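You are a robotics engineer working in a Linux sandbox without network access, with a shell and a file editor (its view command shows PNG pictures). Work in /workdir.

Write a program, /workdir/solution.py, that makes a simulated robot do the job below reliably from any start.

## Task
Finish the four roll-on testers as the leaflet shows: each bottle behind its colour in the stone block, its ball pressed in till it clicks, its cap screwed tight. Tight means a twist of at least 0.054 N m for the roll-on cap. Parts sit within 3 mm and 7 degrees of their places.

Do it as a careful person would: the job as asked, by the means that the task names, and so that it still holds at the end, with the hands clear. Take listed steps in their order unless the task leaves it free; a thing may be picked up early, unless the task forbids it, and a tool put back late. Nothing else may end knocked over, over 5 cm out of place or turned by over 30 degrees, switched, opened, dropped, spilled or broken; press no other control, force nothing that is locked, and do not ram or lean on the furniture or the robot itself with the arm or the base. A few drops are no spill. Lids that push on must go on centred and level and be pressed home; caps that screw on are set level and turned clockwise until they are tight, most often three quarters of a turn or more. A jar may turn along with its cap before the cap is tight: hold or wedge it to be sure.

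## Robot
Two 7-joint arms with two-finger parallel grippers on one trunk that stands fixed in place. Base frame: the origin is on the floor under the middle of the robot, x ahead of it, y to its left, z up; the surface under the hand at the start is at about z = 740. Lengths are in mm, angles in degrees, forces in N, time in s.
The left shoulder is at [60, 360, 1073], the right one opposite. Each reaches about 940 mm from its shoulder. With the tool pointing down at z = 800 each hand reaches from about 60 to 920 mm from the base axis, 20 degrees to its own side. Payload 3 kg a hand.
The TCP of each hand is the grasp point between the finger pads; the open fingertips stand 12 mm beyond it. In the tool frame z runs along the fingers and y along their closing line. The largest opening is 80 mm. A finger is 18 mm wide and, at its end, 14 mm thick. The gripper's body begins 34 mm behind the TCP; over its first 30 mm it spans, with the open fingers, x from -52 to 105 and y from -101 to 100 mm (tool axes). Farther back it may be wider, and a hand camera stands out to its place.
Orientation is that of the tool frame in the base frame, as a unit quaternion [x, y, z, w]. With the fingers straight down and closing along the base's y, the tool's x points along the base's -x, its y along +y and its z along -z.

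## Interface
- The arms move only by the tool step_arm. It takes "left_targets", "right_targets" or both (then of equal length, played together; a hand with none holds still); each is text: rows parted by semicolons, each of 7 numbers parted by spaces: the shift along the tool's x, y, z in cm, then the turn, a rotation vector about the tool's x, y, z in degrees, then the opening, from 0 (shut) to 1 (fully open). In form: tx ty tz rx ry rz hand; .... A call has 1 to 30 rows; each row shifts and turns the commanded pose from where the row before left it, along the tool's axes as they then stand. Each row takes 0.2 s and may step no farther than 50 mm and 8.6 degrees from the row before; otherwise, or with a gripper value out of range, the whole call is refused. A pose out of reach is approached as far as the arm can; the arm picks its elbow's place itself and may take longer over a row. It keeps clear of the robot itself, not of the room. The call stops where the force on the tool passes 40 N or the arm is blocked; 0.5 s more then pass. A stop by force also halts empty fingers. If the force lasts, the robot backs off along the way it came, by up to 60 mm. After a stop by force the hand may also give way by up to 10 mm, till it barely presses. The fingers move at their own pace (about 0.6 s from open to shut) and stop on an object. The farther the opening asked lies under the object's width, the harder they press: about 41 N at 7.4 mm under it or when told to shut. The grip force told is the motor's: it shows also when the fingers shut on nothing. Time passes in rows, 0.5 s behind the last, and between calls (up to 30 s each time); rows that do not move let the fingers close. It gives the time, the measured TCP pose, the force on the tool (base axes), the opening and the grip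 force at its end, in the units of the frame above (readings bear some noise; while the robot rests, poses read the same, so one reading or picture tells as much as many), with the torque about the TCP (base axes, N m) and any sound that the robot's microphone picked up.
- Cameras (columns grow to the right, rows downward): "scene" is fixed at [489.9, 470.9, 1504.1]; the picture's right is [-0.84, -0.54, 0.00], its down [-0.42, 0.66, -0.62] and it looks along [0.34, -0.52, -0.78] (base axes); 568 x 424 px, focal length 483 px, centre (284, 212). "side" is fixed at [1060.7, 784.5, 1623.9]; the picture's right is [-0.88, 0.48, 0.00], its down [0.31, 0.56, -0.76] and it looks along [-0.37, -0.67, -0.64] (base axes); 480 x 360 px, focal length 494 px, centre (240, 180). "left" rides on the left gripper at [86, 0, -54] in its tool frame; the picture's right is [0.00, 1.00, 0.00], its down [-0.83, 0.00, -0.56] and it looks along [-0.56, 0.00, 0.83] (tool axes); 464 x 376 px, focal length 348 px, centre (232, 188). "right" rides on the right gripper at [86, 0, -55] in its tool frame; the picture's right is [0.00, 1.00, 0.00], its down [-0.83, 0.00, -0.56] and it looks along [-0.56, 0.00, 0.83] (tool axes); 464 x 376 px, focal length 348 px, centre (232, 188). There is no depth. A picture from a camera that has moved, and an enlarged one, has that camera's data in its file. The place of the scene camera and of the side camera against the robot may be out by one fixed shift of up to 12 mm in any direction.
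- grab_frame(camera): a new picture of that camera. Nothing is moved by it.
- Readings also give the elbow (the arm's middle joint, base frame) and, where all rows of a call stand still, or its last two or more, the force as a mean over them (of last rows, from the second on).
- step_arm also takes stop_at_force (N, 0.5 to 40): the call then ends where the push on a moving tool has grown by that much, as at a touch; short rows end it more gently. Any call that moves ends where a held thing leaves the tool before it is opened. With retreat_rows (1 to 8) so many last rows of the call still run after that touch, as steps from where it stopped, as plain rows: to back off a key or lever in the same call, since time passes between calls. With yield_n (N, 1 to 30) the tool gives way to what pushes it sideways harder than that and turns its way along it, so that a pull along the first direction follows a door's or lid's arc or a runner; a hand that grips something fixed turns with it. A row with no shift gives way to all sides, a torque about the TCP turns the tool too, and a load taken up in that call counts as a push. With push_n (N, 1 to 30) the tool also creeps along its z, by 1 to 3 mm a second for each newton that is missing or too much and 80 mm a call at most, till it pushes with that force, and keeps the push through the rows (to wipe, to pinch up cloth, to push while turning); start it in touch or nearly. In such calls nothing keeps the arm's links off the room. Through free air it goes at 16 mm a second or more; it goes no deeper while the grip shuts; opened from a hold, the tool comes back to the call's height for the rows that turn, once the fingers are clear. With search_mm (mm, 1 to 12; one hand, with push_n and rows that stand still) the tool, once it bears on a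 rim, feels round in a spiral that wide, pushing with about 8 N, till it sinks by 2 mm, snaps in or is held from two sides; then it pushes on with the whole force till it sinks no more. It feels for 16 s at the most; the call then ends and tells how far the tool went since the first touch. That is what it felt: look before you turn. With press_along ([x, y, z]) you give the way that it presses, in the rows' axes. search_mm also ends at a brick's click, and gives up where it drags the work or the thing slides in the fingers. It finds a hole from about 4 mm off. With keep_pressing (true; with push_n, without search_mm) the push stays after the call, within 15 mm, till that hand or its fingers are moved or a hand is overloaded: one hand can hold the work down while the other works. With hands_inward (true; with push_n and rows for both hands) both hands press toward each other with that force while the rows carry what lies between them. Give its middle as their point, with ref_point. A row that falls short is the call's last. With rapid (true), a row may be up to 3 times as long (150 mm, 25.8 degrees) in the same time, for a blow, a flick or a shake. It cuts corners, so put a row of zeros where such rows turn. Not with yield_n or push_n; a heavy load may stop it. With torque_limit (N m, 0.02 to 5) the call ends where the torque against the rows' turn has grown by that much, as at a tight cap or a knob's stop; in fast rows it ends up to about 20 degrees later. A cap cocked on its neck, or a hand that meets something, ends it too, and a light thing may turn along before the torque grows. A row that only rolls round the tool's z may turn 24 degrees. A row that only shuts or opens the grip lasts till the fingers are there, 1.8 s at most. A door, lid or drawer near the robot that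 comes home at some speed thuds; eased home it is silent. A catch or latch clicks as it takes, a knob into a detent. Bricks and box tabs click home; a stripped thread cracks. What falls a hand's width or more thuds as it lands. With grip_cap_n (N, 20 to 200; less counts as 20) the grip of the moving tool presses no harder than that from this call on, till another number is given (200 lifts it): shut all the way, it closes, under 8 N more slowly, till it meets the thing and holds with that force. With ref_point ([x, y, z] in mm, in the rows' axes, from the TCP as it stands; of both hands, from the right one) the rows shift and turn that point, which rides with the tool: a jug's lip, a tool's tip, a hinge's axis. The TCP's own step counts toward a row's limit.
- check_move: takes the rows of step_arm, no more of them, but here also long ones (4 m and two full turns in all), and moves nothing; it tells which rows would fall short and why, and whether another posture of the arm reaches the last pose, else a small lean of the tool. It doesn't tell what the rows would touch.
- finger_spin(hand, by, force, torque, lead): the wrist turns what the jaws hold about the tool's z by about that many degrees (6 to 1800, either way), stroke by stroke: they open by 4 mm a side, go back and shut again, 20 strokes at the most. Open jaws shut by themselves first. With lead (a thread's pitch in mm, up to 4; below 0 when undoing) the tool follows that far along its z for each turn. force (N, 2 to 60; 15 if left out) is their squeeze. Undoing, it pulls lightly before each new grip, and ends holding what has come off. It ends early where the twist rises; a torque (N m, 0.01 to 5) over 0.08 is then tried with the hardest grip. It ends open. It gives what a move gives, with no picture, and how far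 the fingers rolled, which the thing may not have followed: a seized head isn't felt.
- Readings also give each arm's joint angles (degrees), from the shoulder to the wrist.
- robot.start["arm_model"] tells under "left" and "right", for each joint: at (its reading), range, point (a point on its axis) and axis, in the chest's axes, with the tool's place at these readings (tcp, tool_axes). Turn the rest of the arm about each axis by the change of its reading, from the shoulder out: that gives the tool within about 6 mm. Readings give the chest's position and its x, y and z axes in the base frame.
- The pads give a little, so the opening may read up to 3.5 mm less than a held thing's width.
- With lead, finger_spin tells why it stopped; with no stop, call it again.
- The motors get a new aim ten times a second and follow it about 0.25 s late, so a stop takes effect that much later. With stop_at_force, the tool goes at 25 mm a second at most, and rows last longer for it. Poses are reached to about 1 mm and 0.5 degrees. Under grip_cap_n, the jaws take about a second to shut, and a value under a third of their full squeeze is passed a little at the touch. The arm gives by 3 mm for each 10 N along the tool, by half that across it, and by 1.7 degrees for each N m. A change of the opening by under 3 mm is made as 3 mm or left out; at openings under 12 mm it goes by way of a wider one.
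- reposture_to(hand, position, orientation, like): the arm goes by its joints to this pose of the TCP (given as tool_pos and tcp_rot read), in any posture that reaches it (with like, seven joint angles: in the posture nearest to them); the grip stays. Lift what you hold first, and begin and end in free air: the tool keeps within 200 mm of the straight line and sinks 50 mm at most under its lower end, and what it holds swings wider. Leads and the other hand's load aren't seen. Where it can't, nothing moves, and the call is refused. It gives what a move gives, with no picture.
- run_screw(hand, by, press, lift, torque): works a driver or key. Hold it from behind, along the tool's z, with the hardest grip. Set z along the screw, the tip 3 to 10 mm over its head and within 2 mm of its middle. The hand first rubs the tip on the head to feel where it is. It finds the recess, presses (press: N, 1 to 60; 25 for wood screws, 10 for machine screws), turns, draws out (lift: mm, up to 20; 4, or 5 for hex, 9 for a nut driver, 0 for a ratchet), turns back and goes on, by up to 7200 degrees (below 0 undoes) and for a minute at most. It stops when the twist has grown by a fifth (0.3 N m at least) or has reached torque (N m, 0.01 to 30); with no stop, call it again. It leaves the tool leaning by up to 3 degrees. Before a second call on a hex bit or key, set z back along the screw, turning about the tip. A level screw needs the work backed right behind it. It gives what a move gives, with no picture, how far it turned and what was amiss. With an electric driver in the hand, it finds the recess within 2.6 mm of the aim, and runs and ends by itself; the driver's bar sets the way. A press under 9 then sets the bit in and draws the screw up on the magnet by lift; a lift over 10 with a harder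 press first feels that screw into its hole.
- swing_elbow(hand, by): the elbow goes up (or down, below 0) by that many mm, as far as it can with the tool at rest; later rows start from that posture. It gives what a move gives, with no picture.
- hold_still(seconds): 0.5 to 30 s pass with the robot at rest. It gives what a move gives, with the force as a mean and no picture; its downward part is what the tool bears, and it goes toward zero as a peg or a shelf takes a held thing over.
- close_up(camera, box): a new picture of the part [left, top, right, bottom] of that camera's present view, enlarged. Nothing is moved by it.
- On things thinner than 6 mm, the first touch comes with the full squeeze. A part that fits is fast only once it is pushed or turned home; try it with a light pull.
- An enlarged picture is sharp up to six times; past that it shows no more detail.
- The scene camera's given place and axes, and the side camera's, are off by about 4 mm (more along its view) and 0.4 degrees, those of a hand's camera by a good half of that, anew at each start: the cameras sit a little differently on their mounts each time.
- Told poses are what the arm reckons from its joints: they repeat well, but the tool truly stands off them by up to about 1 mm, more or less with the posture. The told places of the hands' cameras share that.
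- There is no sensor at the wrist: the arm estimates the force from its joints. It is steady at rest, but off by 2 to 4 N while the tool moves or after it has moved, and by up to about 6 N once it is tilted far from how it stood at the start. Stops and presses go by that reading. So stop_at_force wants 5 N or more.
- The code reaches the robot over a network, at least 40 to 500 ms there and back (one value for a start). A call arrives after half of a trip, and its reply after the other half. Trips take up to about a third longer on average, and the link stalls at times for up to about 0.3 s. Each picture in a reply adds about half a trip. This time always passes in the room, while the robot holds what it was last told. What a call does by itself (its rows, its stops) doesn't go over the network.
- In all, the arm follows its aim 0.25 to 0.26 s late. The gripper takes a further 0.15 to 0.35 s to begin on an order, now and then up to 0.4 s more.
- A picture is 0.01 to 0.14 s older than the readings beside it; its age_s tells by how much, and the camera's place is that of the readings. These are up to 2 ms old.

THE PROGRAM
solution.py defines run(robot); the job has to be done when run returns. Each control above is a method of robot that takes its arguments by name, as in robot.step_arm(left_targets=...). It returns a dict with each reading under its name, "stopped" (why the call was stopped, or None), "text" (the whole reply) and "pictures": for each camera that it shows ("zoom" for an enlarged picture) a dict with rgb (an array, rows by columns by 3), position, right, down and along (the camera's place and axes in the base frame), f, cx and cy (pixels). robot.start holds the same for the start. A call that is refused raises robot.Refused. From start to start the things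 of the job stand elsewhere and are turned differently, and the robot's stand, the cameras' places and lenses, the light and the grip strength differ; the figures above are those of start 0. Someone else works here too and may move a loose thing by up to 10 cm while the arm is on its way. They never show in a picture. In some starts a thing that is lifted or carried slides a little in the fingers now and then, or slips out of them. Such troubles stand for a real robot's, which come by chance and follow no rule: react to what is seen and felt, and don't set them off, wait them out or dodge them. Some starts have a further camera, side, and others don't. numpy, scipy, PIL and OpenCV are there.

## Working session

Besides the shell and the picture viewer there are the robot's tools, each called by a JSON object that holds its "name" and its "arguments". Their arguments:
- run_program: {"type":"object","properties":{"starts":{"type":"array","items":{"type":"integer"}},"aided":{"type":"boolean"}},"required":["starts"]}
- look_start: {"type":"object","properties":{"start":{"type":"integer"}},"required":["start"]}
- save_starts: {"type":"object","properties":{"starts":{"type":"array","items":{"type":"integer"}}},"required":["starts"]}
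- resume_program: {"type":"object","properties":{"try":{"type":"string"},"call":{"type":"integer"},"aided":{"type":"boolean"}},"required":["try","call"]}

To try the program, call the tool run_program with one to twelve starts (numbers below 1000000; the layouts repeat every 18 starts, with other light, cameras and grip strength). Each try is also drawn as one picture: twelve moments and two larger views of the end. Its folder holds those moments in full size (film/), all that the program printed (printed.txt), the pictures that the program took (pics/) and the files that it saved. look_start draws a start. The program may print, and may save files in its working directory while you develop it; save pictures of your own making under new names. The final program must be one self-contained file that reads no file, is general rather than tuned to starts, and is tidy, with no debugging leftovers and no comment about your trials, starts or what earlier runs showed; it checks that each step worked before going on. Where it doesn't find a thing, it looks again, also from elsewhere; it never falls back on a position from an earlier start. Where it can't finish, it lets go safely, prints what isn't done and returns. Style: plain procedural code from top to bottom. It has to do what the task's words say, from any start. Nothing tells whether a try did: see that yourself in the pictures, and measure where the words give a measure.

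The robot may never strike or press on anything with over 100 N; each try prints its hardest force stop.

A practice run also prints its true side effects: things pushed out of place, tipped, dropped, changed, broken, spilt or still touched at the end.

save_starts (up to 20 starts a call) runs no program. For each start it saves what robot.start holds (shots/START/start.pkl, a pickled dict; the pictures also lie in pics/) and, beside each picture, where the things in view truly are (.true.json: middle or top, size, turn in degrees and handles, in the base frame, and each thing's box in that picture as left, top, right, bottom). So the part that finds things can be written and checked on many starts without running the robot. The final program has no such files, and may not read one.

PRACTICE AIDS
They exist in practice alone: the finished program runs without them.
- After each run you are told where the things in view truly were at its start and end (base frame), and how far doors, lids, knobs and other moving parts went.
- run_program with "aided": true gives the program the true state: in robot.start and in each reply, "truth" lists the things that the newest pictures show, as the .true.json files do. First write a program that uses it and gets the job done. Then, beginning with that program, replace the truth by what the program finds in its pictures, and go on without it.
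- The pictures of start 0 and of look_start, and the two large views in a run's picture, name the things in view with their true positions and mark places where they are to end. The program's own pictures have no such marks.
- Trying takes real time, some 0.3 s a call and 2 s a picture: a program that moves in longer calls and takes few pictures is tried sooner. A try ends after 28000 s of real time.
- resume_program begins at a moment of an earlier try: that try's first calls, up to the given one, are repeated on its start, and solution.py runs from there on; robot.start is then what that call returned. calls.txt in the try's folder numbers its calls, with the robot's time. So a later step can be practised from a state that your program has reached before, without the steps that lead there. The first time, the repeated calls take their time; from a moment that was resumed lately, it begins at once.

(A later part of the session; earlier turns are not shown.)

```bash
cd /workdir; mkdir -p dev view; cat > dev/summ.py <<'E'
import pickle,json,glob,sys
import numpy as np
for s in range(18):
    d=pickle.load(open(f'shots/{s}/start.pkl','rb'))
    print('=====',s,d['left_tool_pos'],d['right_tool_pos'],d['chest position'],list(d['pictures']), 'scene',d['pictures']['scene']['position'],d['pictures']['scene']['f'],d['pictures']['left']['f'])
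    th={}
    for f in glob.glob(f'shots/{s}/pics/*.true.json'):
        for t in json.load(open(f))['things']:
            th[(t['name'],tuple(t['centre']))]=t
    for k in sorted(th):
        t=th[k]; print('  ',t['name'],t['centre'],t['size'],t['yaw'],t['tilt'],t['foot_top_z'],{a:b for a,b in t.items() if a not in('name','centre','size','yaw','tilt','foot_top_z','box')} or '')
E
python3 dev/summ.py
```

```text
===== 0 [470.7, 210.7, 1065.3] [553.7, -337.5, 1033.2] [-0.1, 0.1, 1073.1] ['scene', 'right', 'left', 'side'] scene [ 489.9  470.9 1504.1] 482.9 347.8
   calendula roll-on bottle [820.0, 174.0, 775.0] [20.0, 20.0, 70.0] -43.0 0 [740.0, 810.0] 
   lavender roll-on bottle [591.0, 225.0, 775.0] [20.0, 20.0, 70.0] -124.0 0 [740.0, 810.0] 
   mint roll-on bottle [668.0, 86.0, 775.0] [20.0, 20.0, 70.0] 167.0 0 [740.0, 810.0] 
   roll-on cap [575.0, -85.0, 750.0] [21.0, 21.0, 29.0] -116.0 90 [740.0, 761.0] 
   roll-on cap [602.0, 21.0, 750.0] [21.0, 21.0, 29.0] -34.0 90 [740.0, 761.0] 
   roll-on cap [715.0, -171.0, 754.0] [21.0, 21.0, 29.0] -114.0 0 [740.0, 769.0] 
   roll-on cap [729.0, -119.0, 754.0] [21.0, 21.0, 29.0] -89.0 0 [740.0, 769.0] 
   roller ball [783.0, -262.0, 765.0] [14.0, 14.0, 22.0] -95.0 0 [754.0, 776.0] 
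   roller ball [786.0, -217.0, 765.0] [14.0, 14.0, 22.0] -95.0 0 [754.0, 776.0] 
   roller ball [790.0, -172.0, 765.0] [14.0, 14.0, 22.0] -95.0 0 [754.0, 776.0] 
   roller ball [794.0, -127.0, 765.0] [14.0, 14.0, 22.0] -95.0 0 [754.0, 776.0] 
   roller ball holder [788.0, -194.0, 751.0] [176.0, 40.0, 22.0] -95.0 0 [740.0, 762.0] 
   rose roll-on bottle [677.0, 146.0, 775.0] [20.0, 20.0, 70.0] -85.0 0 [740.0, 810.0] 
   stone tester block [747.0, -18.0, 754.0] [192.0, 68.0, 28.0] 163.0 0 [740.0, 768.0] 
===== 1 [618.4, 157.0, 1019.1] [627.8, -292.5, 1057.2] [-0.2, -0.1, 1072.9] ['scene', 'right', 'left', 'side'] scene [ 111.9  552.4 1328.2] 582.5 347.8
   calendula roll-on bottle [539.0, 206.0, 775.0] [20.0, 20.0, 70.0] 115.0 0 [740.0, 810.0] 
   lavender roll-on bottle [487.0, 150.0, 775.0] [20.0, 20.0, 70.0] -132.0 0 [740.0, 810.0] 
   mint roll-on bottle [681.0, 226.0, 775.0] [20.0, 20.0, 70.0] -98.0 0 [740.0, 810.0] 
   roll-on cap [504.0, -39.0, 750.0] [21.0, 21.0, 29.0] -6.0 90 [740.0, 761.0] 
   roll-on cap [545.0, -102.0, 754.0] [21.0, 21.0, 29.0] -96.0 0 [740.0, 769.0] 
   roll-on cap [598.0, -153.0, 750.0] [21.0, 21.0, 29.0] -62.0 90 [740.0, 761.0] 
   roll-on cap [651.0, -98.0, 754.0] [21.0, 21.0, 29.0] -78.0 0 [740.0, 769.0] 
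   roll-on tester leaflet [827.0, 85.0, 873.0] [420.0, 193.0, 265.0] -90.0 0 [740.0, 1005.0] 
   roller ball [680.0, -151.0, 765.0] [14.0, 14.0, 22.0] -86.0 0 [754.0, 776.0] 
   roller ball [683.0, -196.0, 765.0] [14.0, 14.0, 22.0] -86.0 0 [754.0, 776.0] 
   roller ball [685.0, -241.0, 765.0] [14.0, 14.0, 22.0] -86.0 0 [754.0, 776.0] 
   roller ball [688.0, -286.0, 765.0] [14.0, 14.0, 22.0] -86.0 0 [754.0, 776.0] 
   roller ball holder [684.0, -219.0, 751.0] [176.0, 40.0, 22.0] -86.0 0 [740.0, 762.0] 
   rose roll-on bottle [630.0, 212.0, 775.0] [20.0, 20.0, 70.0] -50.0 0 [740.0, 810.0] 
   stone tester block [611.0, 34.0, 754.0] [192.0, 68.0, 28.0] 65.0 0 [740.0, 768.0] 
===== 2 [594.5, 233.3, 1033.1] [560.5, -366.0, 993.4] [-0.0, -0.1, 1073.0] ['scene', 'right', 'left', 'side'] scene [1009.2  768.1 1577.2] 582.5 347.8
   calendula roll-on bottle [549.0, 161.0, 775.0] [20.0, 20.0, 70.0] -78.0 0 [740.0, 810.0] 
   ginger pill bottle [712.0, 511.0, 775.0] [35.0, 35.0, 70.0] -79.0 0 [740.0, 810.0] 
   juniper spray bottle [778.0, 511.0, 786.0] [32.0, 32.0, 93.0] -101.0 0 [740.0, 833.0] 
   lavender roll-on bottle [692.0, 174.0, 775.0] [20.0, 20.0, 70.0] -111.0 0 [740.0, 810.0] 
   mint roll-on bottle [691.0, 81.0, 775.0] [20.0, 20.0, 70.0] -100.0 0 [740.0, 810.0] 
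   roll-on cap [481.0, -152.0, 750.0] [21.0, 21.0, 29.0] 99.0 90 [740.0, 761.0] 
   roll-on cap [558.0, -170.0, 754.0] [21.0, 21.0, 29.0] -69.0 0 [740.0, 769.0] 
   roll-on cap [606.0, -113.0, 754.0] [21.0, 21.0, 29.0] -86.0 0 [740.0, 769.0] 
   roll-on cap [677.0, -185.0, 754.0] [21.0, 21.0, 29.0] -117.0 0 [740.0, 769.0] 
   roller ball [733.0, -308.0, 765.0] [14.0, 14.0, 22.0] -91.0 0 [754.0, 776.0] 
   roller ball [734.0, -263.0, 765.0] [14.0, 14.0, 22.0] -91.0 0 [754.0, 776.0] 
   roller ball [735.0, -218.0, 765.0] [14.0, 14.0, 22.0] -91.0 0 [754.0, 776.0] 
   roller ball [736.0, -173.0, 765.0] [14.0, 14.0, 22.0] -91.0 0 [754.0, 776.0] 
   roller ball holder [735.0, -241.0, 751.0] [176.0, 40.0, 22.0] -91.0 0 [740.0, 762.0] 
   rose roll-on bottle [685.0, 238.0, 775.0] [20.0, 20.0, 70.0] -58.0 0 [740.0, 810.0] 
   stone tester block [659.0, -34.0, 754.0] [192.0, 68.0, 28.0] 10.0 0 [740.0, 768.0] 
===== 3 [515.4, 111.6, 1002.7] [472.5, -228.0, 993.1] [0.1, -0.1, 1073.0] ['scene', 'right', 'left', 'side'] scene [  87.7  585.2 1315.3] 582.5 347.8
   calendula roll-on bottle [520.0, 137.0, 775.0] [20.0, 20.0, 70.0] -43.0 0 [740.0, 810.0] 
   lavender roll-on bottle [638.0, 323.0, 775.0] [20.0, 20.0, 70.0] -96.0 0 [740.0, 810.0] 
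   mint roll-on bottle [650.0, 110.0, 775.0] [20.0, 20.0, 70.0] -90.0 0 [740.0, 810.0] 
   roll-on cap [495.0, -130.0, 754.0] [21.0, 21.0, 29.0] -100.0 0 [740.0, 769.0] 
   roll-on cap [540.0, -208.0, 750.0] [21.0, 21.0, 29.0] -110.0 90 [740.0, 761.0] 
   roll-on cap [577.0, -96.0, 754.0] [21.0, 21.0, 29.0] -96.0 0 [740.0, 769.0] 
   roll-on cap [619.0, -103.0, 754.0] [21.0, 21.0, 29.0] -68.0 0 [740.0, 769.0] 
   roll-on tester leaflet [853.0, 77.0, 873.0] [420.0, 193.0, 265.0] -96.0 0 [740.0, 1005.0] 
   roller ball [679.0, -209.0, 765.0] [14.0, 14.0, 22.0] -92.0 0 [754.0, 776.0] 
   roller ball [681.0, -164.0, 765.0] [14.0, 14.0, 22.0] -92.0 0 [754.0, 776.0] 
   roller ball [682.0, -119.0, 765.0] [14.0, 14.0, 22.0] -92.0 0 [754.0, 776.0] 
   roller ball [683.0, -74.0, 765.0] [14.0, 14.0, 22.0] -92.0 0 [754.0, 776.0] 
   roller ball holder [681.0, -141.0, 751.0] [176.0, 40.0, 22.0] -92.0 0 [740.0, 762.0] 
   rose roll-on bottle [658.0, 240.0, 775.0] [20.0, 20.0, 70.0] 67.0 0 [740.0, 810.0] 
   stone tester block [572.0, 5.0, 754.0] [192.0, 68.0, 28.0] 4.0 0 [740.0, 768.0] 
===== 4 [625.5, 249.1, 1093.4] [529.2, -193.9, 1063.2] [-0.1, 0.0, 1072.7] ['scene', 'right', 'left', 'side'] scene [ 301.8  682.4 1377.5] 542.9 347.8
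   calendula roll-on bottle [512.0, 86.0, 775.0] [20.0, 20.0, 70.0] -65.0 0 [740.0, 810.0] 
   lavender roll-on bottle [535.0, 261.0, 775.0] [20.0, 20.0, 70.0] -96.0 0 [740.0, 810.0] 
   mint roll-on bottle [765.0, 143.0, 775.0] [20.0, 20.0, 70.0] -107.0 0 [740.0, 810.0] 
   roll-on cap [503.0, -104.0, 754.0] [21.0, 21.0, 29.0] -61.0 0 [740.0, 769.0] 
   roll-on cap [526.0, 18.0, 754.0] [21.0, 21.0, 29.0] -77.0 0 [740.0, 769.0] 
   roll-on cap [599.0, -124.0, 750.0] [21.0, 21.0, 29.0] -92.0 90 [740.0, 761.0] 
   roll-on cap [672.0, -165.0, 754.0] [21.0, 21.0, 29.0] -60.0 0 [740.0, 769.0] 
   roll-on tester leaflet [939.0, 101.0, 873.0] [420.0, 193.0, 265.0] -83.0 0 [740.0, 1005.0] 
   roller ball [767.0, -92.0, 765.0] [14.0, 14.0, 22.0] -87.0 0 [754.0, 776.0] 
   roller ball [770.0, -137.0, 765.0] [14.0, 14.0, 22.0] -87.0 0 [754.0, 776.0] 
   roller ball [773.0, -182.0, 765.0] [14.0, 14.0, 22.0] -87.0 0 [754.0, 776.0] 
   roller ball [775.0, -227.0, 765.0] [14.0, 14.0, 22.0] -87.0 0 [754.0, 776.0] 
   roller ball holder [771.0, -159.0, 751.0] [176.0, 40.0, 22.0] -87.0 0 [740.0, 762.0] 
   rose roll-on bottle [557.0, 308.0, 775.0] [20.0, 20.0, 70.0] -22.0 0 [740.0, 810.0] 
   stone tester block [642.0, 69.0, 754.0] [192.0, 68.0, 28.0] -63.0 0 [740.0, 768.0] 
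===== 5 [499.6, 204.1, 999.7] [525.7, -272.4, 1091.4] [-0.1, -0.2, 1073.0] ['scene', 'right', 'left', 'side'] scene [ 827.7  666.  1845.4] 582.5 347.8
   calendula roll-on bottle [635.0, 150.0, 775.0] [20.0, 20.0, 70.0] -78.0 0 [740.0, 810.0] 
   lavender roll-on bottle [535.0, 312.0, 775.0] [20.0, 20.0, 70.0] -154.0 0 [740.0, 810.0] 
   mint roll-on bottle [666.0, 190.0, 775.0] [20.0, 20.0, 70.0] 96.0 0 [740.0, 810.0] 
   roll-on cap [540.0, -125.0, 754.0] [21.0, 21.0, 29.0] -84.0 0 [740.0, 769.0] 
   roll-on cap [672.0, -165.0, 754.0] [21.0, 21.0, 29.0] -120.0 0 [740.0, 769.0] 
   roll-on cap [705.0, -245.0, 750.0] [21.0, 21.0, 29.0] 160.0 90 [740.0, 761.0] 
   roll-on cap [720.0, 14.0, 754.0] [21.0, 21.0, 29.0] -95.0 0 [740.0, 769.0] 
   roller ball [775.0, -143.0, 765.0] [14.0, 14.0, 22.0] -93.0 0 [754.0, 776.0] 
   roller ball [777.0, -98.0, 765.0] [14.0, 14.0, 22.0] -93.0 0 [754.0, 776.0] 
   roller ball [779.0, -53.0, 765.0] [14.0, 14.0, 22.0] -93.0 0 [754.0, 776.0] 
   roller ball [781.0, -8.0, 765.0] [14.0, 14.0, 22.0] -93.0 0 [754.0, 776.0] 
   rose roll-on bottle [752.0, 156.0, 775.0] [20.0, 20.0, 70.0] -51.0 0 [740.0, 810.0] 
   stone tester block [572.0, 31.0, 754.0] [192.0, 68.0, 28.0] 159.0 0 [740.0, 768.0] 
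===== 6 [528.0, 169.8, 987.3] [520.0, -243.6, 1005.0] [0.1, 0.1, 1072.9] ['scene', 'right', 'left', 'side'] scene [ 755.8  638.6 1370.8] 534.4 347.8
   calendula roll-on bottle [589.0, 158.0, 775.0] [20.0, 20.0, 70.0] -95.0 0 [740.0, 810.0] 
   lavender roll-on bottle [468.0, 246.0, 775.0] [20.0, 20.0, 70.0] -152.0 0 [740.0, 810.0] 
   mint roll-on bottle [678.0, 199.0, 775.0] [20.0, 20.0, 70.0] -123.0 0 [740.0, 810.0] 
   roll-on cap [443.0, -97.0, 750.0] [21.0, 21.0, 29.0] -106.0 90 [740.0, 761.0] 
   roll-on cap [511.0, -187.0, 750.0] [21.0, 21.0, 29.0] 3.0 90 [740.0, 761.0] 
   roll-on cap [513.0, -119.0, 754.0] [21.0, 21.0, 29.0] -90.0 0 [740.0, 769.0] 
   roll-on cap [560.0, -221.0, 754.0] [21.0, 21.0, 29.0] -115.0 0 [740.0, 769.0] 
   roll-on tester leaflet [862.0, 79.0, 873.0] [420.0, 193.0, 265.0] -94.0 0 [740.0, 1005.0] 
   roller ball [697.0, -76.0, 765.0] [14.0, 14.0, 22.0] -84.0 0 [754.0, 776.0] 
   roller ball [701.0, -120.0, 765.0] [14.0, 14.0, 22.0] -84.0 0 [754.0, 776.0] 
   roller ball [706.0, -165.0, 765.0] [14.0, 14.0, 22.0] -84.0 0 [754.0, 776.0] 
   roller ball [711.0, -210.0, 765.0] [14.0, 14.0, 22.0] -84.0 0 [754.0, 776.0] 
   roller ball holder [704.0, -143.0, 751.0] [176.0, 40.0, 22.0] -84.0 0 [740.0, 762.0] 
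   rose roll-on bottle [559.0, 237.0, 775.0] [20.0, 20.0, 70.0] -38.0 0 [740.0, 810.0] 
   sage spray bottle [530.0, 561.0, 786.0] [32.0, 32.0, 93.0] -90.0 0 [740.0, 833.0] 
   stone tester block [588.0, 26.0, 754.0] [192.0, 68.0, 28.0] -68.0 0 [740.0, 768.0] 
===== 7 [546.9, 163.1, 1081.3] [546.6, -208.5, 1087.1] [-0.1, 0.1, 1073.1] ['scene', 'right', 'left', 'side'] scene [ 171.4  597.8 1359.2] 564.8 347.8
   calendula roll-on bottle [680.0, 223.0, 775.0] [20.0, 20.0, 70.0] -52.0 0 [740.0, 810.0] 
   lavender roll-on bottle [483.0, 232.0, 775.0] [20.0, 20.0, 70.0] -142.0 0 [740.0, 810.0] 
   mint roll-on bottle [620.0, 238.0, 775.0] [20.0, 20.0, 70.0] -95.0 0 [740.0, 810.0] 
   roll-on cap [458.0, -186.0, 754.0] [21.0, 21.0, 29.0] -87.0 0 [740.0, 769.0] 
   roll-on cap [503.0, -53.0, 754.0] [21.0, 21.0, 29.0] -80.0 0 [740.0, 769.0] 
   roll-on cap [636.0, -110.0, 750.0] [21.0, 21.0, 29.0] 95.0 90 [740.0, 761.0] 
   roll-on cap [688.0, -45.0, 754.0] [21.0, 21.0, 29.0] -77.0 0 [740.0, 769.0] 
   roll-on tester leaflet [852.0, 46.0, 873.0] [420.0, 193.0, 265.0] -94.0 0 [740.0, 1005.0] 
   roller ball [676.0, -298.0, 765.0] [14.0, 14.0, 22.0] -91.0 0 [754.0, 776.0] 
   roller ball [677.0, -253.0, 765.0] [14.0, 14.0, 22.0] -91.0 0 [754.0, 776.0] 
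   roller ball [677.0, -208.0, 765.0] [14.0, 14.0, 22.0] -91.0 0 [754.0, 776.0] 
   roller ball [678.0, -163.0, 765.0] [14.0, 14.0, 22.0] -91.0 0 [754.0, 776.0] 
   roller ball holder [677.0, -230.0, 751.0] [176.0, 40.0, 22.0] -91.0 0 [740.0, 762.0] 
   rose roll-on bottle [702.0, 334.0, 775.0] [20.0, 20.0, 70.0] 87.0 0 [740.0, 810.0] 
   stone tester block [599.0, 65.0, 754.0] [192.0, 68.0, 28.0] -20.0 0 [740.0, 768.0] 
===== 8 [531.7, 259.5, 1082.7] [600.8, -291.7, 1056.0] [-0.1, 0.1, 1072.9] ['scene', 'right', 'left', 'side'] scene [ 791.6 -433.7 1584.6] 416.4 347.8
   calendula roll-on bottle [578.0, 227.0, 775.0] [20.0, 20.0, 70.0] -66.0 0 [740.0, 810.0] 
   lavender roll-on bottle [621.0, 245.0, 775.0] [20.0, 20.0, 70.0] -167.0 0 [740.0, 810.0] 
   mint roll-on bottle [688.0, 224.0, 775.0] [20.0, 20.0, 70.0] 177.0 0 [740.0, 810.0] 
   nettle dropper bottle [646.0, 561.0, 791.0] [34.0, 34.0, 103.0] -112.0 0 [740.0, 843.0] 
   roll-on cap [517.0, -46.0, 750.0] [21.0, 21.0, 29.0] -21.0 90 [740.0, 761.0] 
   roll-on cap [573.0, -159.0, 754.0] [21.0, 21.0, 29.0] -87.0 0 [740.0, 769.0] 
   roll-on cap [577.0, -64.0, 754.0] [21.0, 21.0, 29.0] -126.0 0 [740.0, 769.0] 
   roll-on cap [615.0, -165.0, 754.0] [21.0, 21.0, 29.0] -82.0 0 [740.0, 769.0] 
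   roller ball [733.0, -279.0, 765.0] [14.0, 14.0, 22.0] -90.0 0 [754.0, 776.0] 
   roller ball [733.0, -234.0, 765.0] [14.0, 14.0, 22.0] -90.0 0 [754.0, 776.0] 
   roller ball [734.0, -189.0, 765.0] [14.0, 14.0, 22.0] -90.0 0 [754.0, 776.0] 
   roller ball [734.0, -144.0, 765.0] [14.0, 14.0, 22.0] -90.0 0 [754.0, 776.0] 
   roller ball holder [733.0, -212.0, 751.0] [176.0, 40.0, 22.0] -90.0 0 [740.0, 762.0] 
   rose roll-on bottle [746.0, 213.0, 775.0] [20.0, 20.0, 70.0] -63.0 0 [740.0, 810.0] 
   sage spray bottle [580.0, 561.0, 786.0] [32.0, 32.0, 93.0] -90.0 0 [740.0, 833.0] 
   stone tester block [642.0, 87.0, 754.0] [192.0, 68.0, 28.0] -142.0 0 [740.0, 768.0] 
===== 9 [544.0, 186.3, 1053.2] [610.7, -316.9, 1084.7] [-0.1, -0.1, 1073.1] ['scene', 'right', 'left', 'side'] scene [ 770.5  452.3 1586.9] 483.3 347.8
   calendula roll-on bottle [520.0, 117.0, 775.0] [20.0, 20.0, 70.0] -80.0 0 [740.0, 810.0] 
   lavender roll-on bottle [640.0, 234.0, 775.0] [20.0, 20.0, 70.0] -124.0 0 [740.0, 810.0] 
   mint roll-on bottle [725.0, 216.0, 775.0] [20.0, 20.0, 70.0] -133.0 0 [740.0, 810.0] 
   roll-on cap [471.0, -126.0, 754.0] [21.0, 21.0, 29.0] -93.0 0 [740.0, 769.0] 
   roll-on cap [486.0, -206.0, 754.0] [21.0, 21.0, 29.0] -110.0 0 [740.0, 769.0] 
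   roll-on cap [512.0, -50.0, 754.0] [21.0, 21.0, 29.0] -126.0 0 [740.0, 769.0] 
   roll-on cap [565.0, -59.0, 754.0] [21.0, 21.0, 29.0] -71.0 0 [740.0, 769.0] 
   roll-on tester leaflet [875.0, -75.0, 873.0] [420.0, 193.0, 265.0] -95.0 0 [740.0, 1005.0] 
   roller ball [678.0, -228.0, 765.0] [14.0, 14.0, 22.0] -103.0 0 [754.0, 776.0] 
   roller ball [689.0, -184.0, 765.0] [14.0, 14.0, 22.0] -103.0 0 [754.0, 776.0] 
   roller ball [699.0, -140.0, 765.0] [14.0, 14.0, 22.0] -103.0 0 [754.0, 776.0] 
   roller ball [709.0, -97.0, 765.0] [14.0, 14.0, 22.0] -103.0 0 [754.0, 776.0] 
   roller ball holder [694.0, -162.0, 751.0] [176.0, 40.0, 22.0] -103.0 0 [740.0, 762.0] 
   rose roll-on bottle [754.0, 298.0, 775.0] [20.0, 20.0, 70.0] 130.0 0 [740.0, 810.0] 
   stone tester block [652.0, 71.0, 754.0] [192.0, 68.0, 28.0] -77.0 0 [740.0, 768.0] 
===== 10 [616.4, 242.1, 999.9] [580.7, -242.2, 996.5] [-0.2, -0.1, 1073.0] ['scene', 'right', 'left', 'side'] scene [ 914.1 -368.2 1550.9] 448.7 347.8
   calendula roll-on bottle [677.0, 94.0, 775.0] [20.0, 20.0, 70.0] -85.0 0 [740.0, 810.0] 
   ginger pill bottle [662.0, 561.0, 775.0] [35.0, 35.0, 70.0] -79.0 0 [740.0, 810.0] 
   lavender roll-on bottle [669.0, 324.0, 775.0] [20.0, 20.0, 70.0] -128.0 0 [740.0, 810.0] 
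   mint roll-on bottle [708.0, 134.0, 775.0] [20.0, 20.0, 70.0] -112.0 0 [740.0, 810.0] 
   nettle dropper bottle [596.0, 561.0, 791.0] [34.0, 34.0, 103.0] -112.0 0 [740.0, 843.0] 
   roll-on cap [462.0, -118.0, 754.0] [21.0, 21.0, 29.0] -112.0 0 [740.0, 769.0] 
   roll-on cap [603.0, 11.0, 754.0] [21.0, 21.0, 29.0] -77.0 0 [740.0, 769.0] 
   roll-on cap [626.0, -123.0, 754.0] [21.0, 21.0, 29.0] -101.0 0 [740.0, 769.0] 
   roll-on cap [642.0, -200.0, 750.0] [21.0, 21.0, 29.0] -67.0 90 [740.0, 761.0] 
   roller ball [699.0, -66.0, 765.0] [14.0, 14.0, 22.0] -68.0 0 [754.0, 776.0] 
   roller ball [716.0, -107.0, 765.0] [14.0, 14.0, 22.0] -68.0 0 [754.0, 776.0] 
   roller ball [733.0, -149.0, 765.0] [14.0, 14.0, 22.0] -68.0 0 [754.0, 776.0] 
   roller ball [750.0, -191.0, 765.0] [14.0, 14.0, 22.0] -68.0 0 [754.0, 776.0] 
   roller ball holder [724.0, -128.0, 751.0] [176.0, 40.0, 22.0] -68.0 0 [740.0, 762.0] 
   rose roll-on bottle [566.0, 271.0, 775.0] [20.0, 20.0, 70.0] -30.0 0 [740.0, 810.0] 
   stone tester block [538.0, 113.0, 754.0] [192.0, 68.0, 28.0] -154.0 0 [740.0, 768.0] 
===== 11 [577.8, 256.8, 1067.9] [566.4, -261.6, 1045.1] [-0.1, 0.1, 1073.1] ['scene', 'right', 'left', 'side'] scene [ 917.1  566.3 1406.7] 477.2 347.8
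   calendula roll-on bottle [712.0, 214.0, 775.0] [20.0, 20.0, 70.0] -65.0 0 [740.0, 810.0] 
   lavender roll-on bottle [543.0, 161.0, 775.0] [20.0, 20.0, 70.0] 10.0 0 [740.0, 810.0] 
   mint roll-on bottle [633.0, 232.0, 775.0] [20.0, 20.0, 70.0] -70.0 0 [740.0, 810.0] 
   nettle dropper bottle [596.0, 561.0, 791.0] [34.0, 34.0, 103.0] -112.0 0 [740.0, 843.0] 
   roll-on cap [515.0, -84.0, 754.0] [21.0, 21.0, 29.0] -63.0 0 [740.0, 769.0] 
   roll-on cap [575.0, -149.0, 754.0] [21.0, 21.0, 29.0] -83.0 0 [740.0, 769.0] 
   roll-on cap [579.0, -84.0, 754.0] [21.0, 21.0, 29.0] -120.0 0 [740.0, 769.0] 
   roll-on cap [615.0, -210.0, 754.0] [21.0, 21.0, 29.0] -103.0 0 [740.0, 769.0] 
   roller ball [680.0, -162.0, 765.0] [14.0, 14.0, 22.0] -78.0 0 [754.0, 776.0] 
   roller ball [689.0, -206.0, 765.0] [14.0, 14.0, 22.0] -78.0 0 [754.0, 776.0] 
   roller ball [698.0, -250.0, 765.0] [14.0, 14.0, 22.0] -78.0 0 [754.0, 776.0] 
   roller ball [707.0, -294.0, 765.0] [14.0, 14.0, 22.0] -78.0 0 [754.0, 776.0] 
   roller ball holder [694.0, -228.0, 751.0] [176.0, 40.0, 22.0] -78.0 0 [740.0, 762.0] 
   rose roll-on bottle [588.0, 227.0, 775.0] [20.0, 20.0, 70.0] -84.0 0 [740.0, 810.0] 
   sage spray bottle [530.0, 561.0, 786.0] [32.0, 32.0, 93.0] -90.0 0 [740.0, 833.0] 
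   stone tester block [566.0, 32.0, 754.0] [192.0, 68.0, 28.0] 160.0 0 [740.0, 768.0] 
===== 12 [521.9, 179.5, 987.9] [525.0, -171.3, 986.7] [-0.1, 0.0, 1072.9] ['scene', 'right', 'left', 'side'] scene [ 870.7  644.6 1355.1] 503.5 347.8
   calendula roll-on bottle [621.0, 202.0, 775.0] [20.0, 20.0, 70.0] -46.0 0 [740.0, 810.0] 
   lavender roll-on bottle [616.0, 245.0, 775.0] [20.0, 20.0, 70.0] -108.0 0 [740.0, 810.0] 
   mint roll-on bottle [725.0, 223.0, 775.0] [20.0, 20.0, 70.0] -119.0 0 [740.0, 810.0] 
   roll-on cap [438.0, -79.0, 754.0] [21.0, 21.0, 29.0] -112.0 0 [740.0, 769.0] 
   roll-on cap [539.0, -62.0, 754.0] [21.0, 21.0, 29.0] -65.0 0 [740.0, 769.0] 
   roll-on cap [601.0, -84.0, 754.0] [21.0, 21.0, 29.0] -126.0 0 [740.0, 769.0] 
   roll-on cap [691.0, -31.0, 750.0] [21.0, 21.0, 29.0] -9.0 90 [740.0, 761.0] 
   roll-on tester leaflet [921.0, 118.0, 873.0] [420.0, 193.0, 265.0] -91.0 0 [740.0, 1005.0] 
   roller ball [715.0, -259.0, 765.0] [14.0, 14.0, 22.0] -121.0 0 [754.0, 776.0] 
   roller ball [738.0, -220.0, 765.0] [14.0, 14.0, 22.0] -121.0 0 [754.0, 776.0] 
   roller ball [761.0, -181.0, 765.0] [14.0, 14.0, 22.0] -121.0 0 [754.0, 776.0] 
   roller ball [784.0, -143.0, 765.0] [14.0, 14.0, 22.0] -121.0 0 [754.0, 776.0] 
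   roller ball holder [749.0, -201.0, 751.0] [176.0, 40.0, 22.0] -121.0 0 [740.0, 762.0] 
   rose roll-on bottle [742.0, 305.0, 775.0] [20.0, 20.0, 70.0] -70.0 0 [740.0, 810.0] 
   stone tester block [695.0, 102.0, 754.0] [192.0, 68.0, 28.0] -4.0 0 [740.0, 768.0] 
===== 13 [583.1, 178.8, 1039.2] [490.9, -178.5, 997.8] [-0.0, 0.1, 1072.8] ['scene', 'right', 'left', 'side'] scene [ 260.2  593.5 1378.4] 566.1 347.8
   calendula roll-on bottle [635.0, 209.0, 775.0] [20.0, 20.0, 70.0] -58.0 0 [740.0, 810.0] 
   lavender roll-on bottle [585.0, 253.0, 775.0] [20.0, 20.0, 70.0] -155.0 0 [740.0, 810.0] 
   mint roll-on bottle [609.0, 154.0, 775.0] [20.0, 20.0, 70.0] -121.0 0 [740.0, 810.0] 
   roll-on cap [442.0, -30.0, 754.0] [21.0, 21.0, 29.0] -129.0 0 [740.0, 769.0] 
   roll-on cap [540.0, -197.0, 754.0] [21.0, 21.0, 29.0] -115.0 0 [740.0, 769.0] 
   roll-on cap [639.0, -204.0, 754.0] [21.0, 21.0, 29.0] -57.0 0 [740.0, 769.0] 
   roll-on cap [709.0, 0.0, 750.0] [21.0, 21.0, 29.0] 37.0 90 [740.0, 761.0] 
   roll-on tester leaflet [916.0, 58.0, 873.0] [420.0, 193.0, 265.0] -101.0 0 [740.0, 1005.0] 
   roller ball [733.0, -60.0, 765.0] [14.0, 14.0, 22.0] -89.0 0 [754.0, 776.0] 
   roller ball [734.0, -105.0, 765.0] [14.0, 14.0, 22.0] -89.0 0 [754.0, 776.0] 
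   roller ball [735.0, -150.0, 765.0] [14.0, 14.0, 22.0] -89.0 0 [754.0, 776.0] 
   roller ball [736.0, -195.0, 765.0] [14.0, 14.0, 22.0] -89.0 0 [754.0, 776.0] 
   roller ball holder [735.0, -128.0, 751.0] [176.0, 40.0, 22.0] -89.0 0 [740.0, 762.0] 
   rose roll-on bottle [581.0, 309.0, 775.0] [20.0, 20.0, 70.0] -14.0 0 [740.0, 810.0] 
   stone tester block [579.0, 17.0, 754.0] [192.0, 68.0, 28.0] 40.0 0 [740.0, 768.0] 
===== 14 [634.3, 260.4, 1028.8] [543.3, -253.4, 988.4] [-0.0, -0.2, 1073.0] ['scene', 'right', 'left', 'side'] scene [1010.5  317.9 1551.9] 518.9 347.8
   calendula roll-on bottle [737.0, 190.0, 775.0] [20.0, 20.0, 70.0] -68.0 0 [740.0, 810.0] 
   ginger pill bottle [762.0, 511.0, 775.0] [35.0, 35.0, 70.0] -79.0 0 [740.0, 810.0] 
   lavender roll-on bottle [539.0, 129.0, 775.0] [20.0, 20.0, 70.0] 157.0 0 [740.0, 810.0] 
   mint roll-on bottle [733.0, 148.0, 775.0] [20.0, 20.0, 70.0] -115.0 0 [740.0, 810.0] 
   nettle dropper bottle [696.0, 511.0, 791.0] [34.0, 34.0, 103.0] -112.0 0 [740.0, 843.0] 
   roll-on cap [597.0, -61.0, 754.0] [21.0, 21.0, 29.0] -78.0 0 [740.0, 769.0] 
   roll-on cap [602.0, -115.0, 754.0] [21.0, 21.0, 29.0] -113.0 0 [740.0, 769.0] 
   roll-on cap [722.0, -73.0, 750.0] [21.0, 21.0, 29.0] -36.0 90 [740.0, 761.0] 
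   roll-on cap [795.0, -128.0, 754.0] [21.0, 21.0, 29.0] -68.0 0 [740.0, 769.0] 
   roller ball [784.0, -334.0, 765.0] [14.0, 14.0, 22.0] -101.0 0 [754.0, 776.0] 
   roller ball [793.0, -290.0, 765.0] [14.0, 14.0, 22.0] -101.0 0 [754.0, 776.0] 
   roller ball [802.0, -246.0, 765.0] [14.0, 14.0, 22.0] -101.0 0 [754.0, 776.0] 
   roller ball [810.0, -201.0, 765.0] [14.0, 14.0, 22.0] -101.0 0 [754.0, 776.0] 
   roller ball holder [797.0, -268.0, 751.0] [176.0, 40.0, 22.0] -101.0 0 [740.0, 762.0] 
   rose roll-on bottle [709.0, 246.0, 775.0] [20.0, 20.0, 70.0] -77.0 0 [740.0, 810.0] 
   stone tester block [739.0, 43.0, 754.0] [192.0, 68.0, 28.0] 168.0 0 [740.0, 768.0] 
===== 15 [514.4, 197.3, 1037.2] [490.6, -222.7, 1037.1] [0.2, -0.2, 1073.1] ['scene', 'right', 'left', 'side'] scene [ 772.2 -399.2 1592.8] 535.2 347.8
   calendula roll-on bottle [467.0, 79.0, 775.0] [20.0, 20.0, 70.0] -70.0 0 [740.0, 810.0] 
   lavender roll-on bottle [575.0, 294.0, 775.0] [20.0, 20.0, 70.0] -137.0 0 [740.0, 810.0] 
   mint roll-on bottle [560.0, 249.0, 775.0] [20.0, 20.0, 70.0] -175.0 0 [740.0, 810.0] 
   roll-on cap [498.0, -153.0, 750.0] [21.0, 21.0, 29.0] 160.0 90 [740.0, 761.0] 
   roll-on cap [517.0, -85.0, 750.0] [21.0, 21.0, 29.0] -18.0 90 [740.0, 761.0] 
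   roll-on cap [571.0, -124.0, 750.0] [21.0, 21.0, 29.0] -88.0 90 [740.0, 761.0] 
   roll-on cap [618.0, -208.0, 754.0] [21.0, 21.0, 29.0] -72.0 0 [740.0, 769.0] 
   roller ball [701.0, -87.0, 765.0] [14.0, 14.0, 22.0] -78.0 0 [754.0, 776.0] 
   roller ball [710.0, -131.0, 765.0] [14.0, 14.0, 22.0] -78.0 0 [754.0, 776.0] 
   roller ball [719.0, -175.0, 765.0] [14.0, 14.0, 22.0] -78.0 0 [754.0, 776.0] 
   roller ball [728.0, -219.0, 765.0] [14.0, 14.0, 22.0] -78.0 0 [754.0, 776.0] 
   roller ball holder [715.0, -153.0, 751.0] [176.0, 40.0, 22.0] -78.0 0 [740.0, 762.0] 
   rose roll-on bottle [786.0, 308.0, 775.0] [20.0, 20.0, 70.0] 41.0 0 [740.0, 810.0] 
   sage spray bottle [530.0, 561.0, 786.0] [32.0, 32.0, 93.0] -90.0 0 [740.0, 833.0] 
   stone tester block [635.0, 52.0, 754.0] [192.0, 68.0, 28.0] -17.0 0 [740.0, 768.0] 
===== 16 [555.2, 120.3, 1073.5] [514.2, -343.8, 1087.1] [0.0, 0.2, 1073.0] ['scene', 'right', 'left', 'side'] scene [ 336.   607.6 1357.2] 525.5 347.8
   calendula roll-on bottle [533.0, 173.0, 775.0] [20.0, 20.0, 70.0] 138.0 0 [740.0, 810.0] 
   lavender roll-on bottle [731.0, 177.0, 775.0] [20.0, 20.0, 70.0] 44.0 0 [740.0, 810.0] 
   mint roll-on bottle [739.0, 228.0, 775.0] [20.0, 20.0, 70.0] -79.0 0 [740.0, 810.0] 
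   roll-on cap [515.0, -226.0, 754.0] [21.0, 21.0, 29.0] -71.0 0 [740.0, 769.0] 
   roll-on cap [523.0, -95.0, 754.0] [21.0, 21.0, 29.0] -75.0 0 [740.0, 769.0] 
   roll-on cap [583.0, -123.0, 750.0] [21.0, 21.0, 29.0] -101.0 90 [740.0, 761.0] 
   roll-on cap [613.0, -213.0, 750.0] [21.0, 21.0, 29.0] -142.0 90 [740.0, 761.0] 
   roll-on tester leaflet [872.0, -59.0, 873.0] [420.0, 193.0, 265.0] -87.0 0 [740.0, 1005.0] 
   roller ball [692.0, -137.0, 765.0] [14.0, 14.0, 22.0] -78.0 0 [754.0, 776.0] 
   roller ball [702.0, -181.0, 765.0] [14.0, 14.0, 22.0] -78.0 0 [754.0, 776.0] 
   roller ball [711.0, -225.0, 765.0] [14.0, 14.0, 22.0] -78.0 0 [754.0, 776.0] 
   roller ball [720.0, -269.0, 765.0] [14.0, 14.0, 22.0] -78.0 0 [754.0, 776.0] 
   roller ball holder [706.0, -203.0, 751.0] [176.0, 40.0, 22.0] -78.0 0 [740.0, 762.0] 
   rose roll-on bottle [671.0, 235.0, 775.0] [20.0, 20.0, 70.0] -63.0 0 [740.0, 810.0] 
   stone tester block [636.0, 21.0, 754.0] [192.0, 68.0, 28.0] -123.0 0 [740.0, 768.0] 
===== 17 [588.8, 203.3, 1090.7] [541.7, -313.2, 1092.2] [0.0, 0.2, 1072.8] ['scene', 'right', 'left', 'side'] scene [ 906.  -386.6 1588.1] 460.3 347.8
   calendula roll-on bottle [657.0, 142.0, 775.0] [20.0, 20.0, 70.0] -67.0 0 [740.0, 810.0] 
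   lavender roll-on bottle [548.0, 286.0, 775.0] [20.0, 20.0, 70.0] 26.0 0 [740.0, 810.0] 
   mint roll-on bottle [543.0, 147.0, 775.0] [20.0, 20.0, 70.0] 23.0 0 [740.0, 810.0] 
   nettle dropper bottle [596.0, 511.0, 791.0] [34.0, 34.0, 103.0] -112.0 0 [740.0, 843.0] 
   roll-on cap [457.0, -131.0, 754.0] [21.0, 21.0, 29.0] -119.0 0 [740.0, 769.0] 
   roll-on cap [474.0, -69.0, 750.0] [21.0, 21.0, 29.0] 98.0 90 [740.0, 761.0] 
   roll-on cap [505.0, -210.0, 750.0] [21.0, 21.0, 29.0] -53.0 90 [740.0, 761.0] 
   roll-on cap [592.0, -307.0, 754.0] [21.0, 21.0, 29.0] -53.0 0 [740.0, 769.0] 
   roll-on tester leaflet [892.0, 116.0, 873.0] [420.0, 193.0, 265.0] -70.0 0 [740.0, 1005.0] 
   roller ball [707.0, -209.0, 765.0] [14.0, 14.0, 22.0] -83.0 0 [754.0, 776.0] 
   roller ball [712.0, -254.0, 765.0] [14.0, 14.0, 22.0] -83.0 0 [754.0, 776.0] 
   roller ball [717.0, -299.0, 765.0] [14.0, 14.0, 22.0] -83.0 0 [754.0, 776.0] 
   roller ball [722.0, -343.0, 765.0] [14.0, 14.0, 22.0] -83.0 0 [754.0, 776.0] 
   roller ball holder [714.0, -276.0, 751.0] [176.0, 40.0, 22.0] -83.0 0 [740.0, 762.0] 
   rose roll-on bottle [700.0, 244.0, 775.0] [20.0, 20.0, 70.0] -50.0 0 [740.0, 810.0] 
   stone tester block [606.0, -25.0, 754.0] [192.0, 68.0, 28.0] -100.0 0 [740.0, 768.0] 
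```

```bash
cd /workdir; cat > dev/mont.py <<'E'
import sys,cv2,numpy as np
def mont(files,out,cols=3,scale=1):
    ims=[cv2.imread(f) for f in files]
    h=max(i.shape[0] for i in ims);w=max(i.shape[1] for i in ims)
    rows=(len(ims)+cols-1)//cols
    M=np.zeros((rows*h,cols*w,3),np.uint8)
    for k,i in enumerate(ims):
        M[k//cols*h:k//cols*h+i.shape[0],k%cols*w:k%cols*w+i.shape[1]]=i
    if scale!=1: M=cv2.resize(M,None,fx=scale,fy=scale,interpolation=cv2.INTER_AREA if scale<1 else cv2.INTER_CUBIC)
    cv2.imwrite(out,M)
if __name__=='__main__':
    mont(sys.argv[4:],sys.argv[1],int(sys.argv[2]),float(sys.argv[3]))
E
python3 dev/mont.py view/a.png 3 1 shots/{0,1,2,3,4,5,6,7,8}/pics/000_scene.png;python3 dev/mont.py view/b.png 3 1 shots/{9,10,11,12,13,14,15,16,17}/pics/000_scene.png
```

```text
(no output)
```

View /workdir/view/a.png

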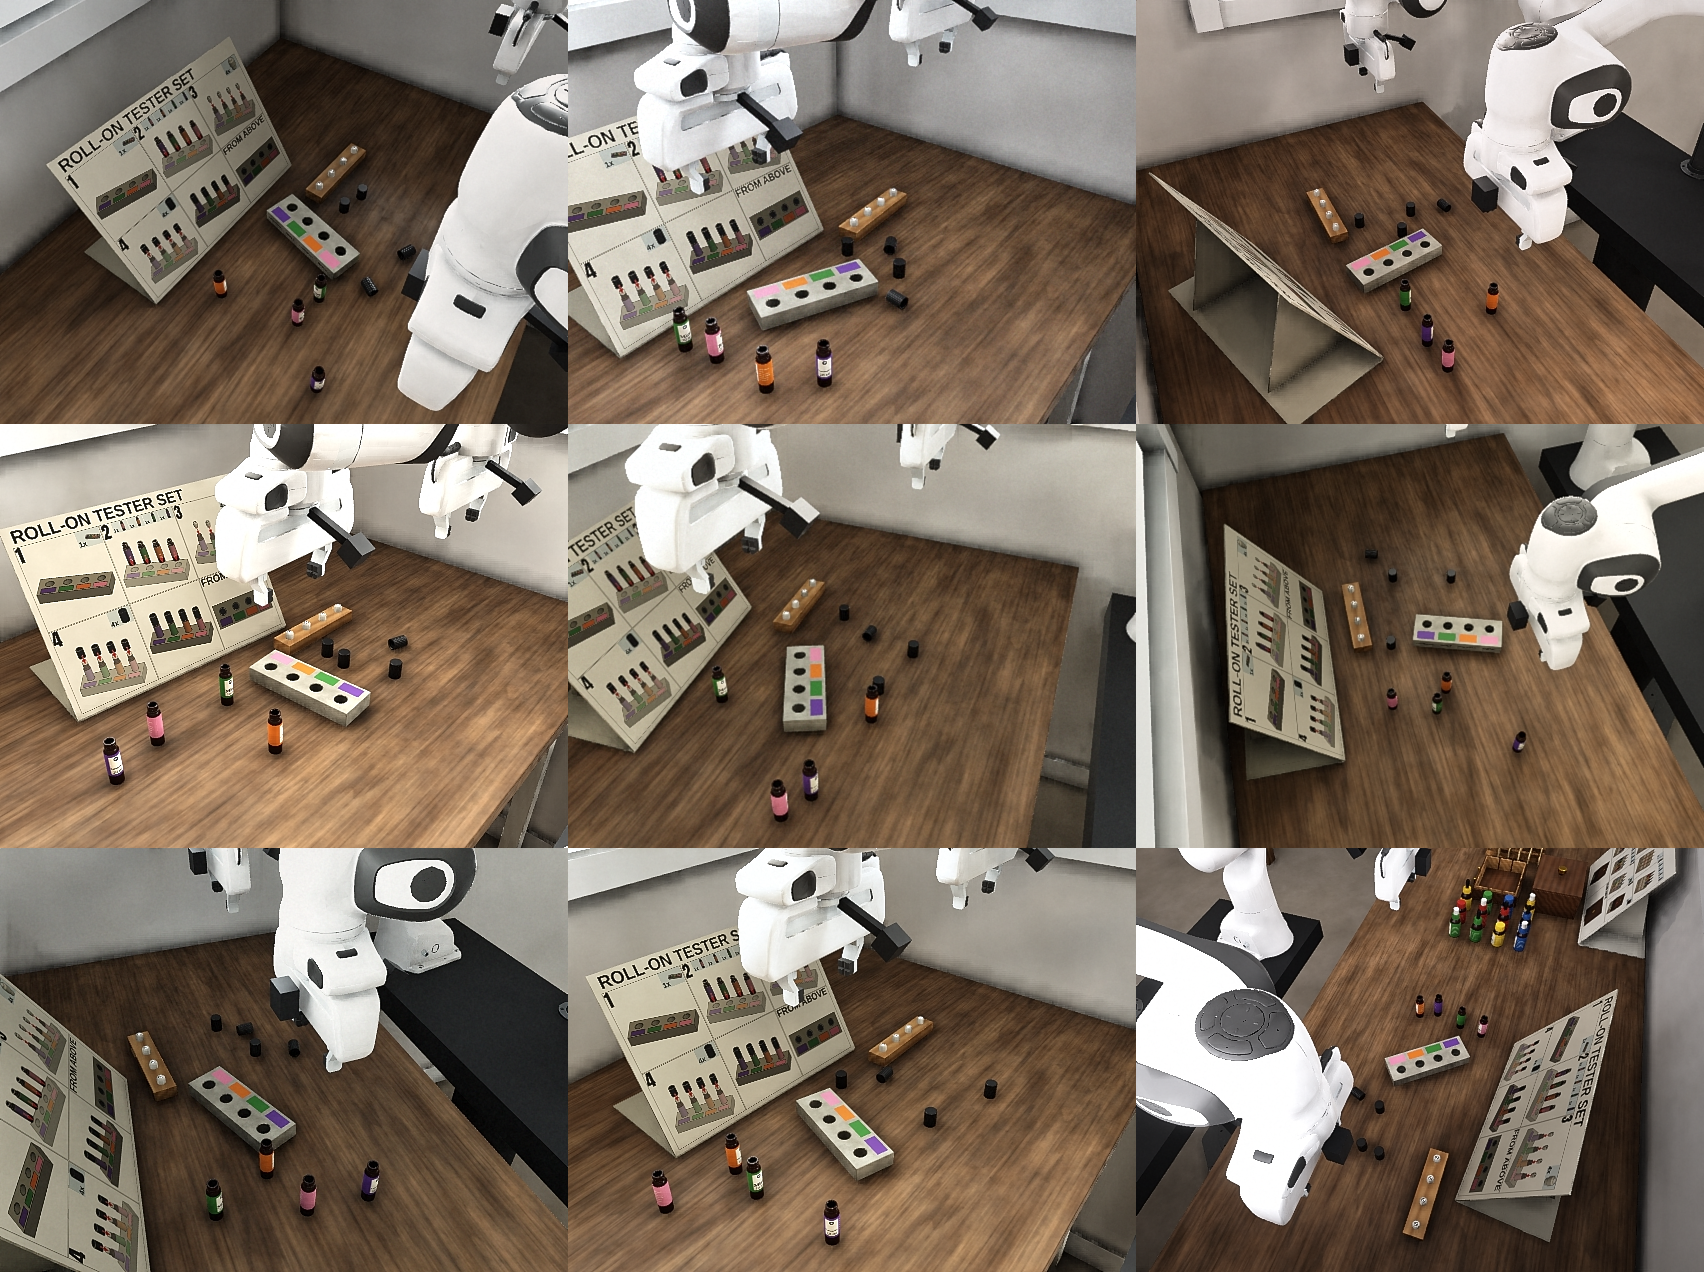

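View /workdir/view/b.png

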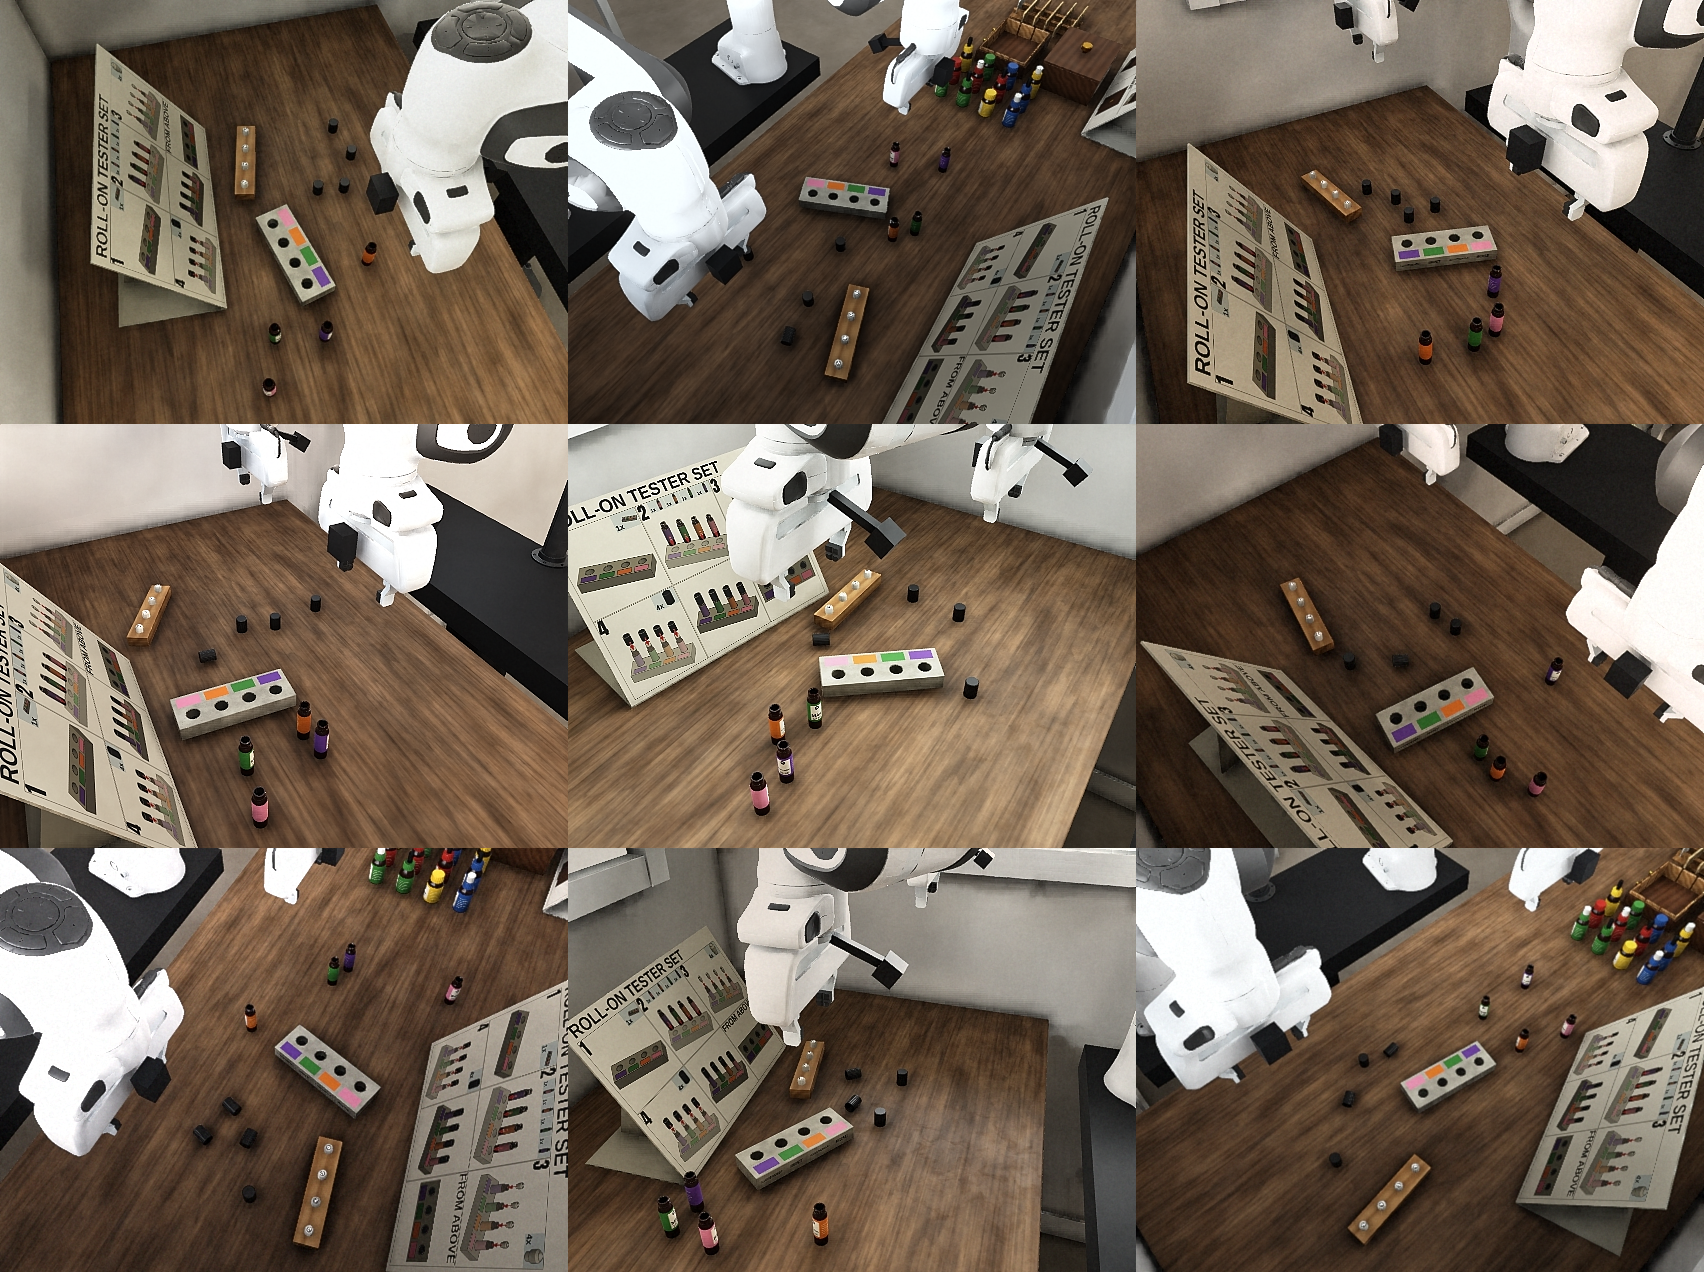

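```bash
cd /workdir; cat > solution.py <<'E'
import numpy as np, os, sys
from scipy.spatial.transform import Rotation as Rot
def run(robot):
    print(os.getcwd(), sys.version)
    r=robot.close_up(camera='scene',box=[0,40,300,300]); print(r['text'])
    print({k:v for k,v in r['pictures']['zoom'].items() if k!='rgb'}, r['pictures']['zoom']['rgb'].shape)
    robot.close_up(camera='scene',box=[0,60,140,200])
    robot.close_up(camera='scene',box=[100,60,240,200])
    robot.close_up(camera='scene',box=[30,180,170,300])
    robot.close_up(camera='scene',box=[140,160,280,280])
    robot.close_up(camera='scene',box=[240,170,420,310])
    robot.close_up(camera='scene',box=[130,230,300,370])
    r=robot.step_arm(left_targets='0 0 2 0 0 0 1;0 0 2 0 0 0 1')
    print(r['text'], list(r), list(r['pictures']))
    r=robot.grab_frame(camera='left'); print(r['text'],list(r))
    r=robot.check_move(left_targets='-20 0 20 0 0 0 1;-20 0 0 0 0 0 1;-20 0 0 0 0 0 1'); print(r)
    r=robot.hold_still(seconds=0.5); print(r)
E
```

```text
(no output)
```

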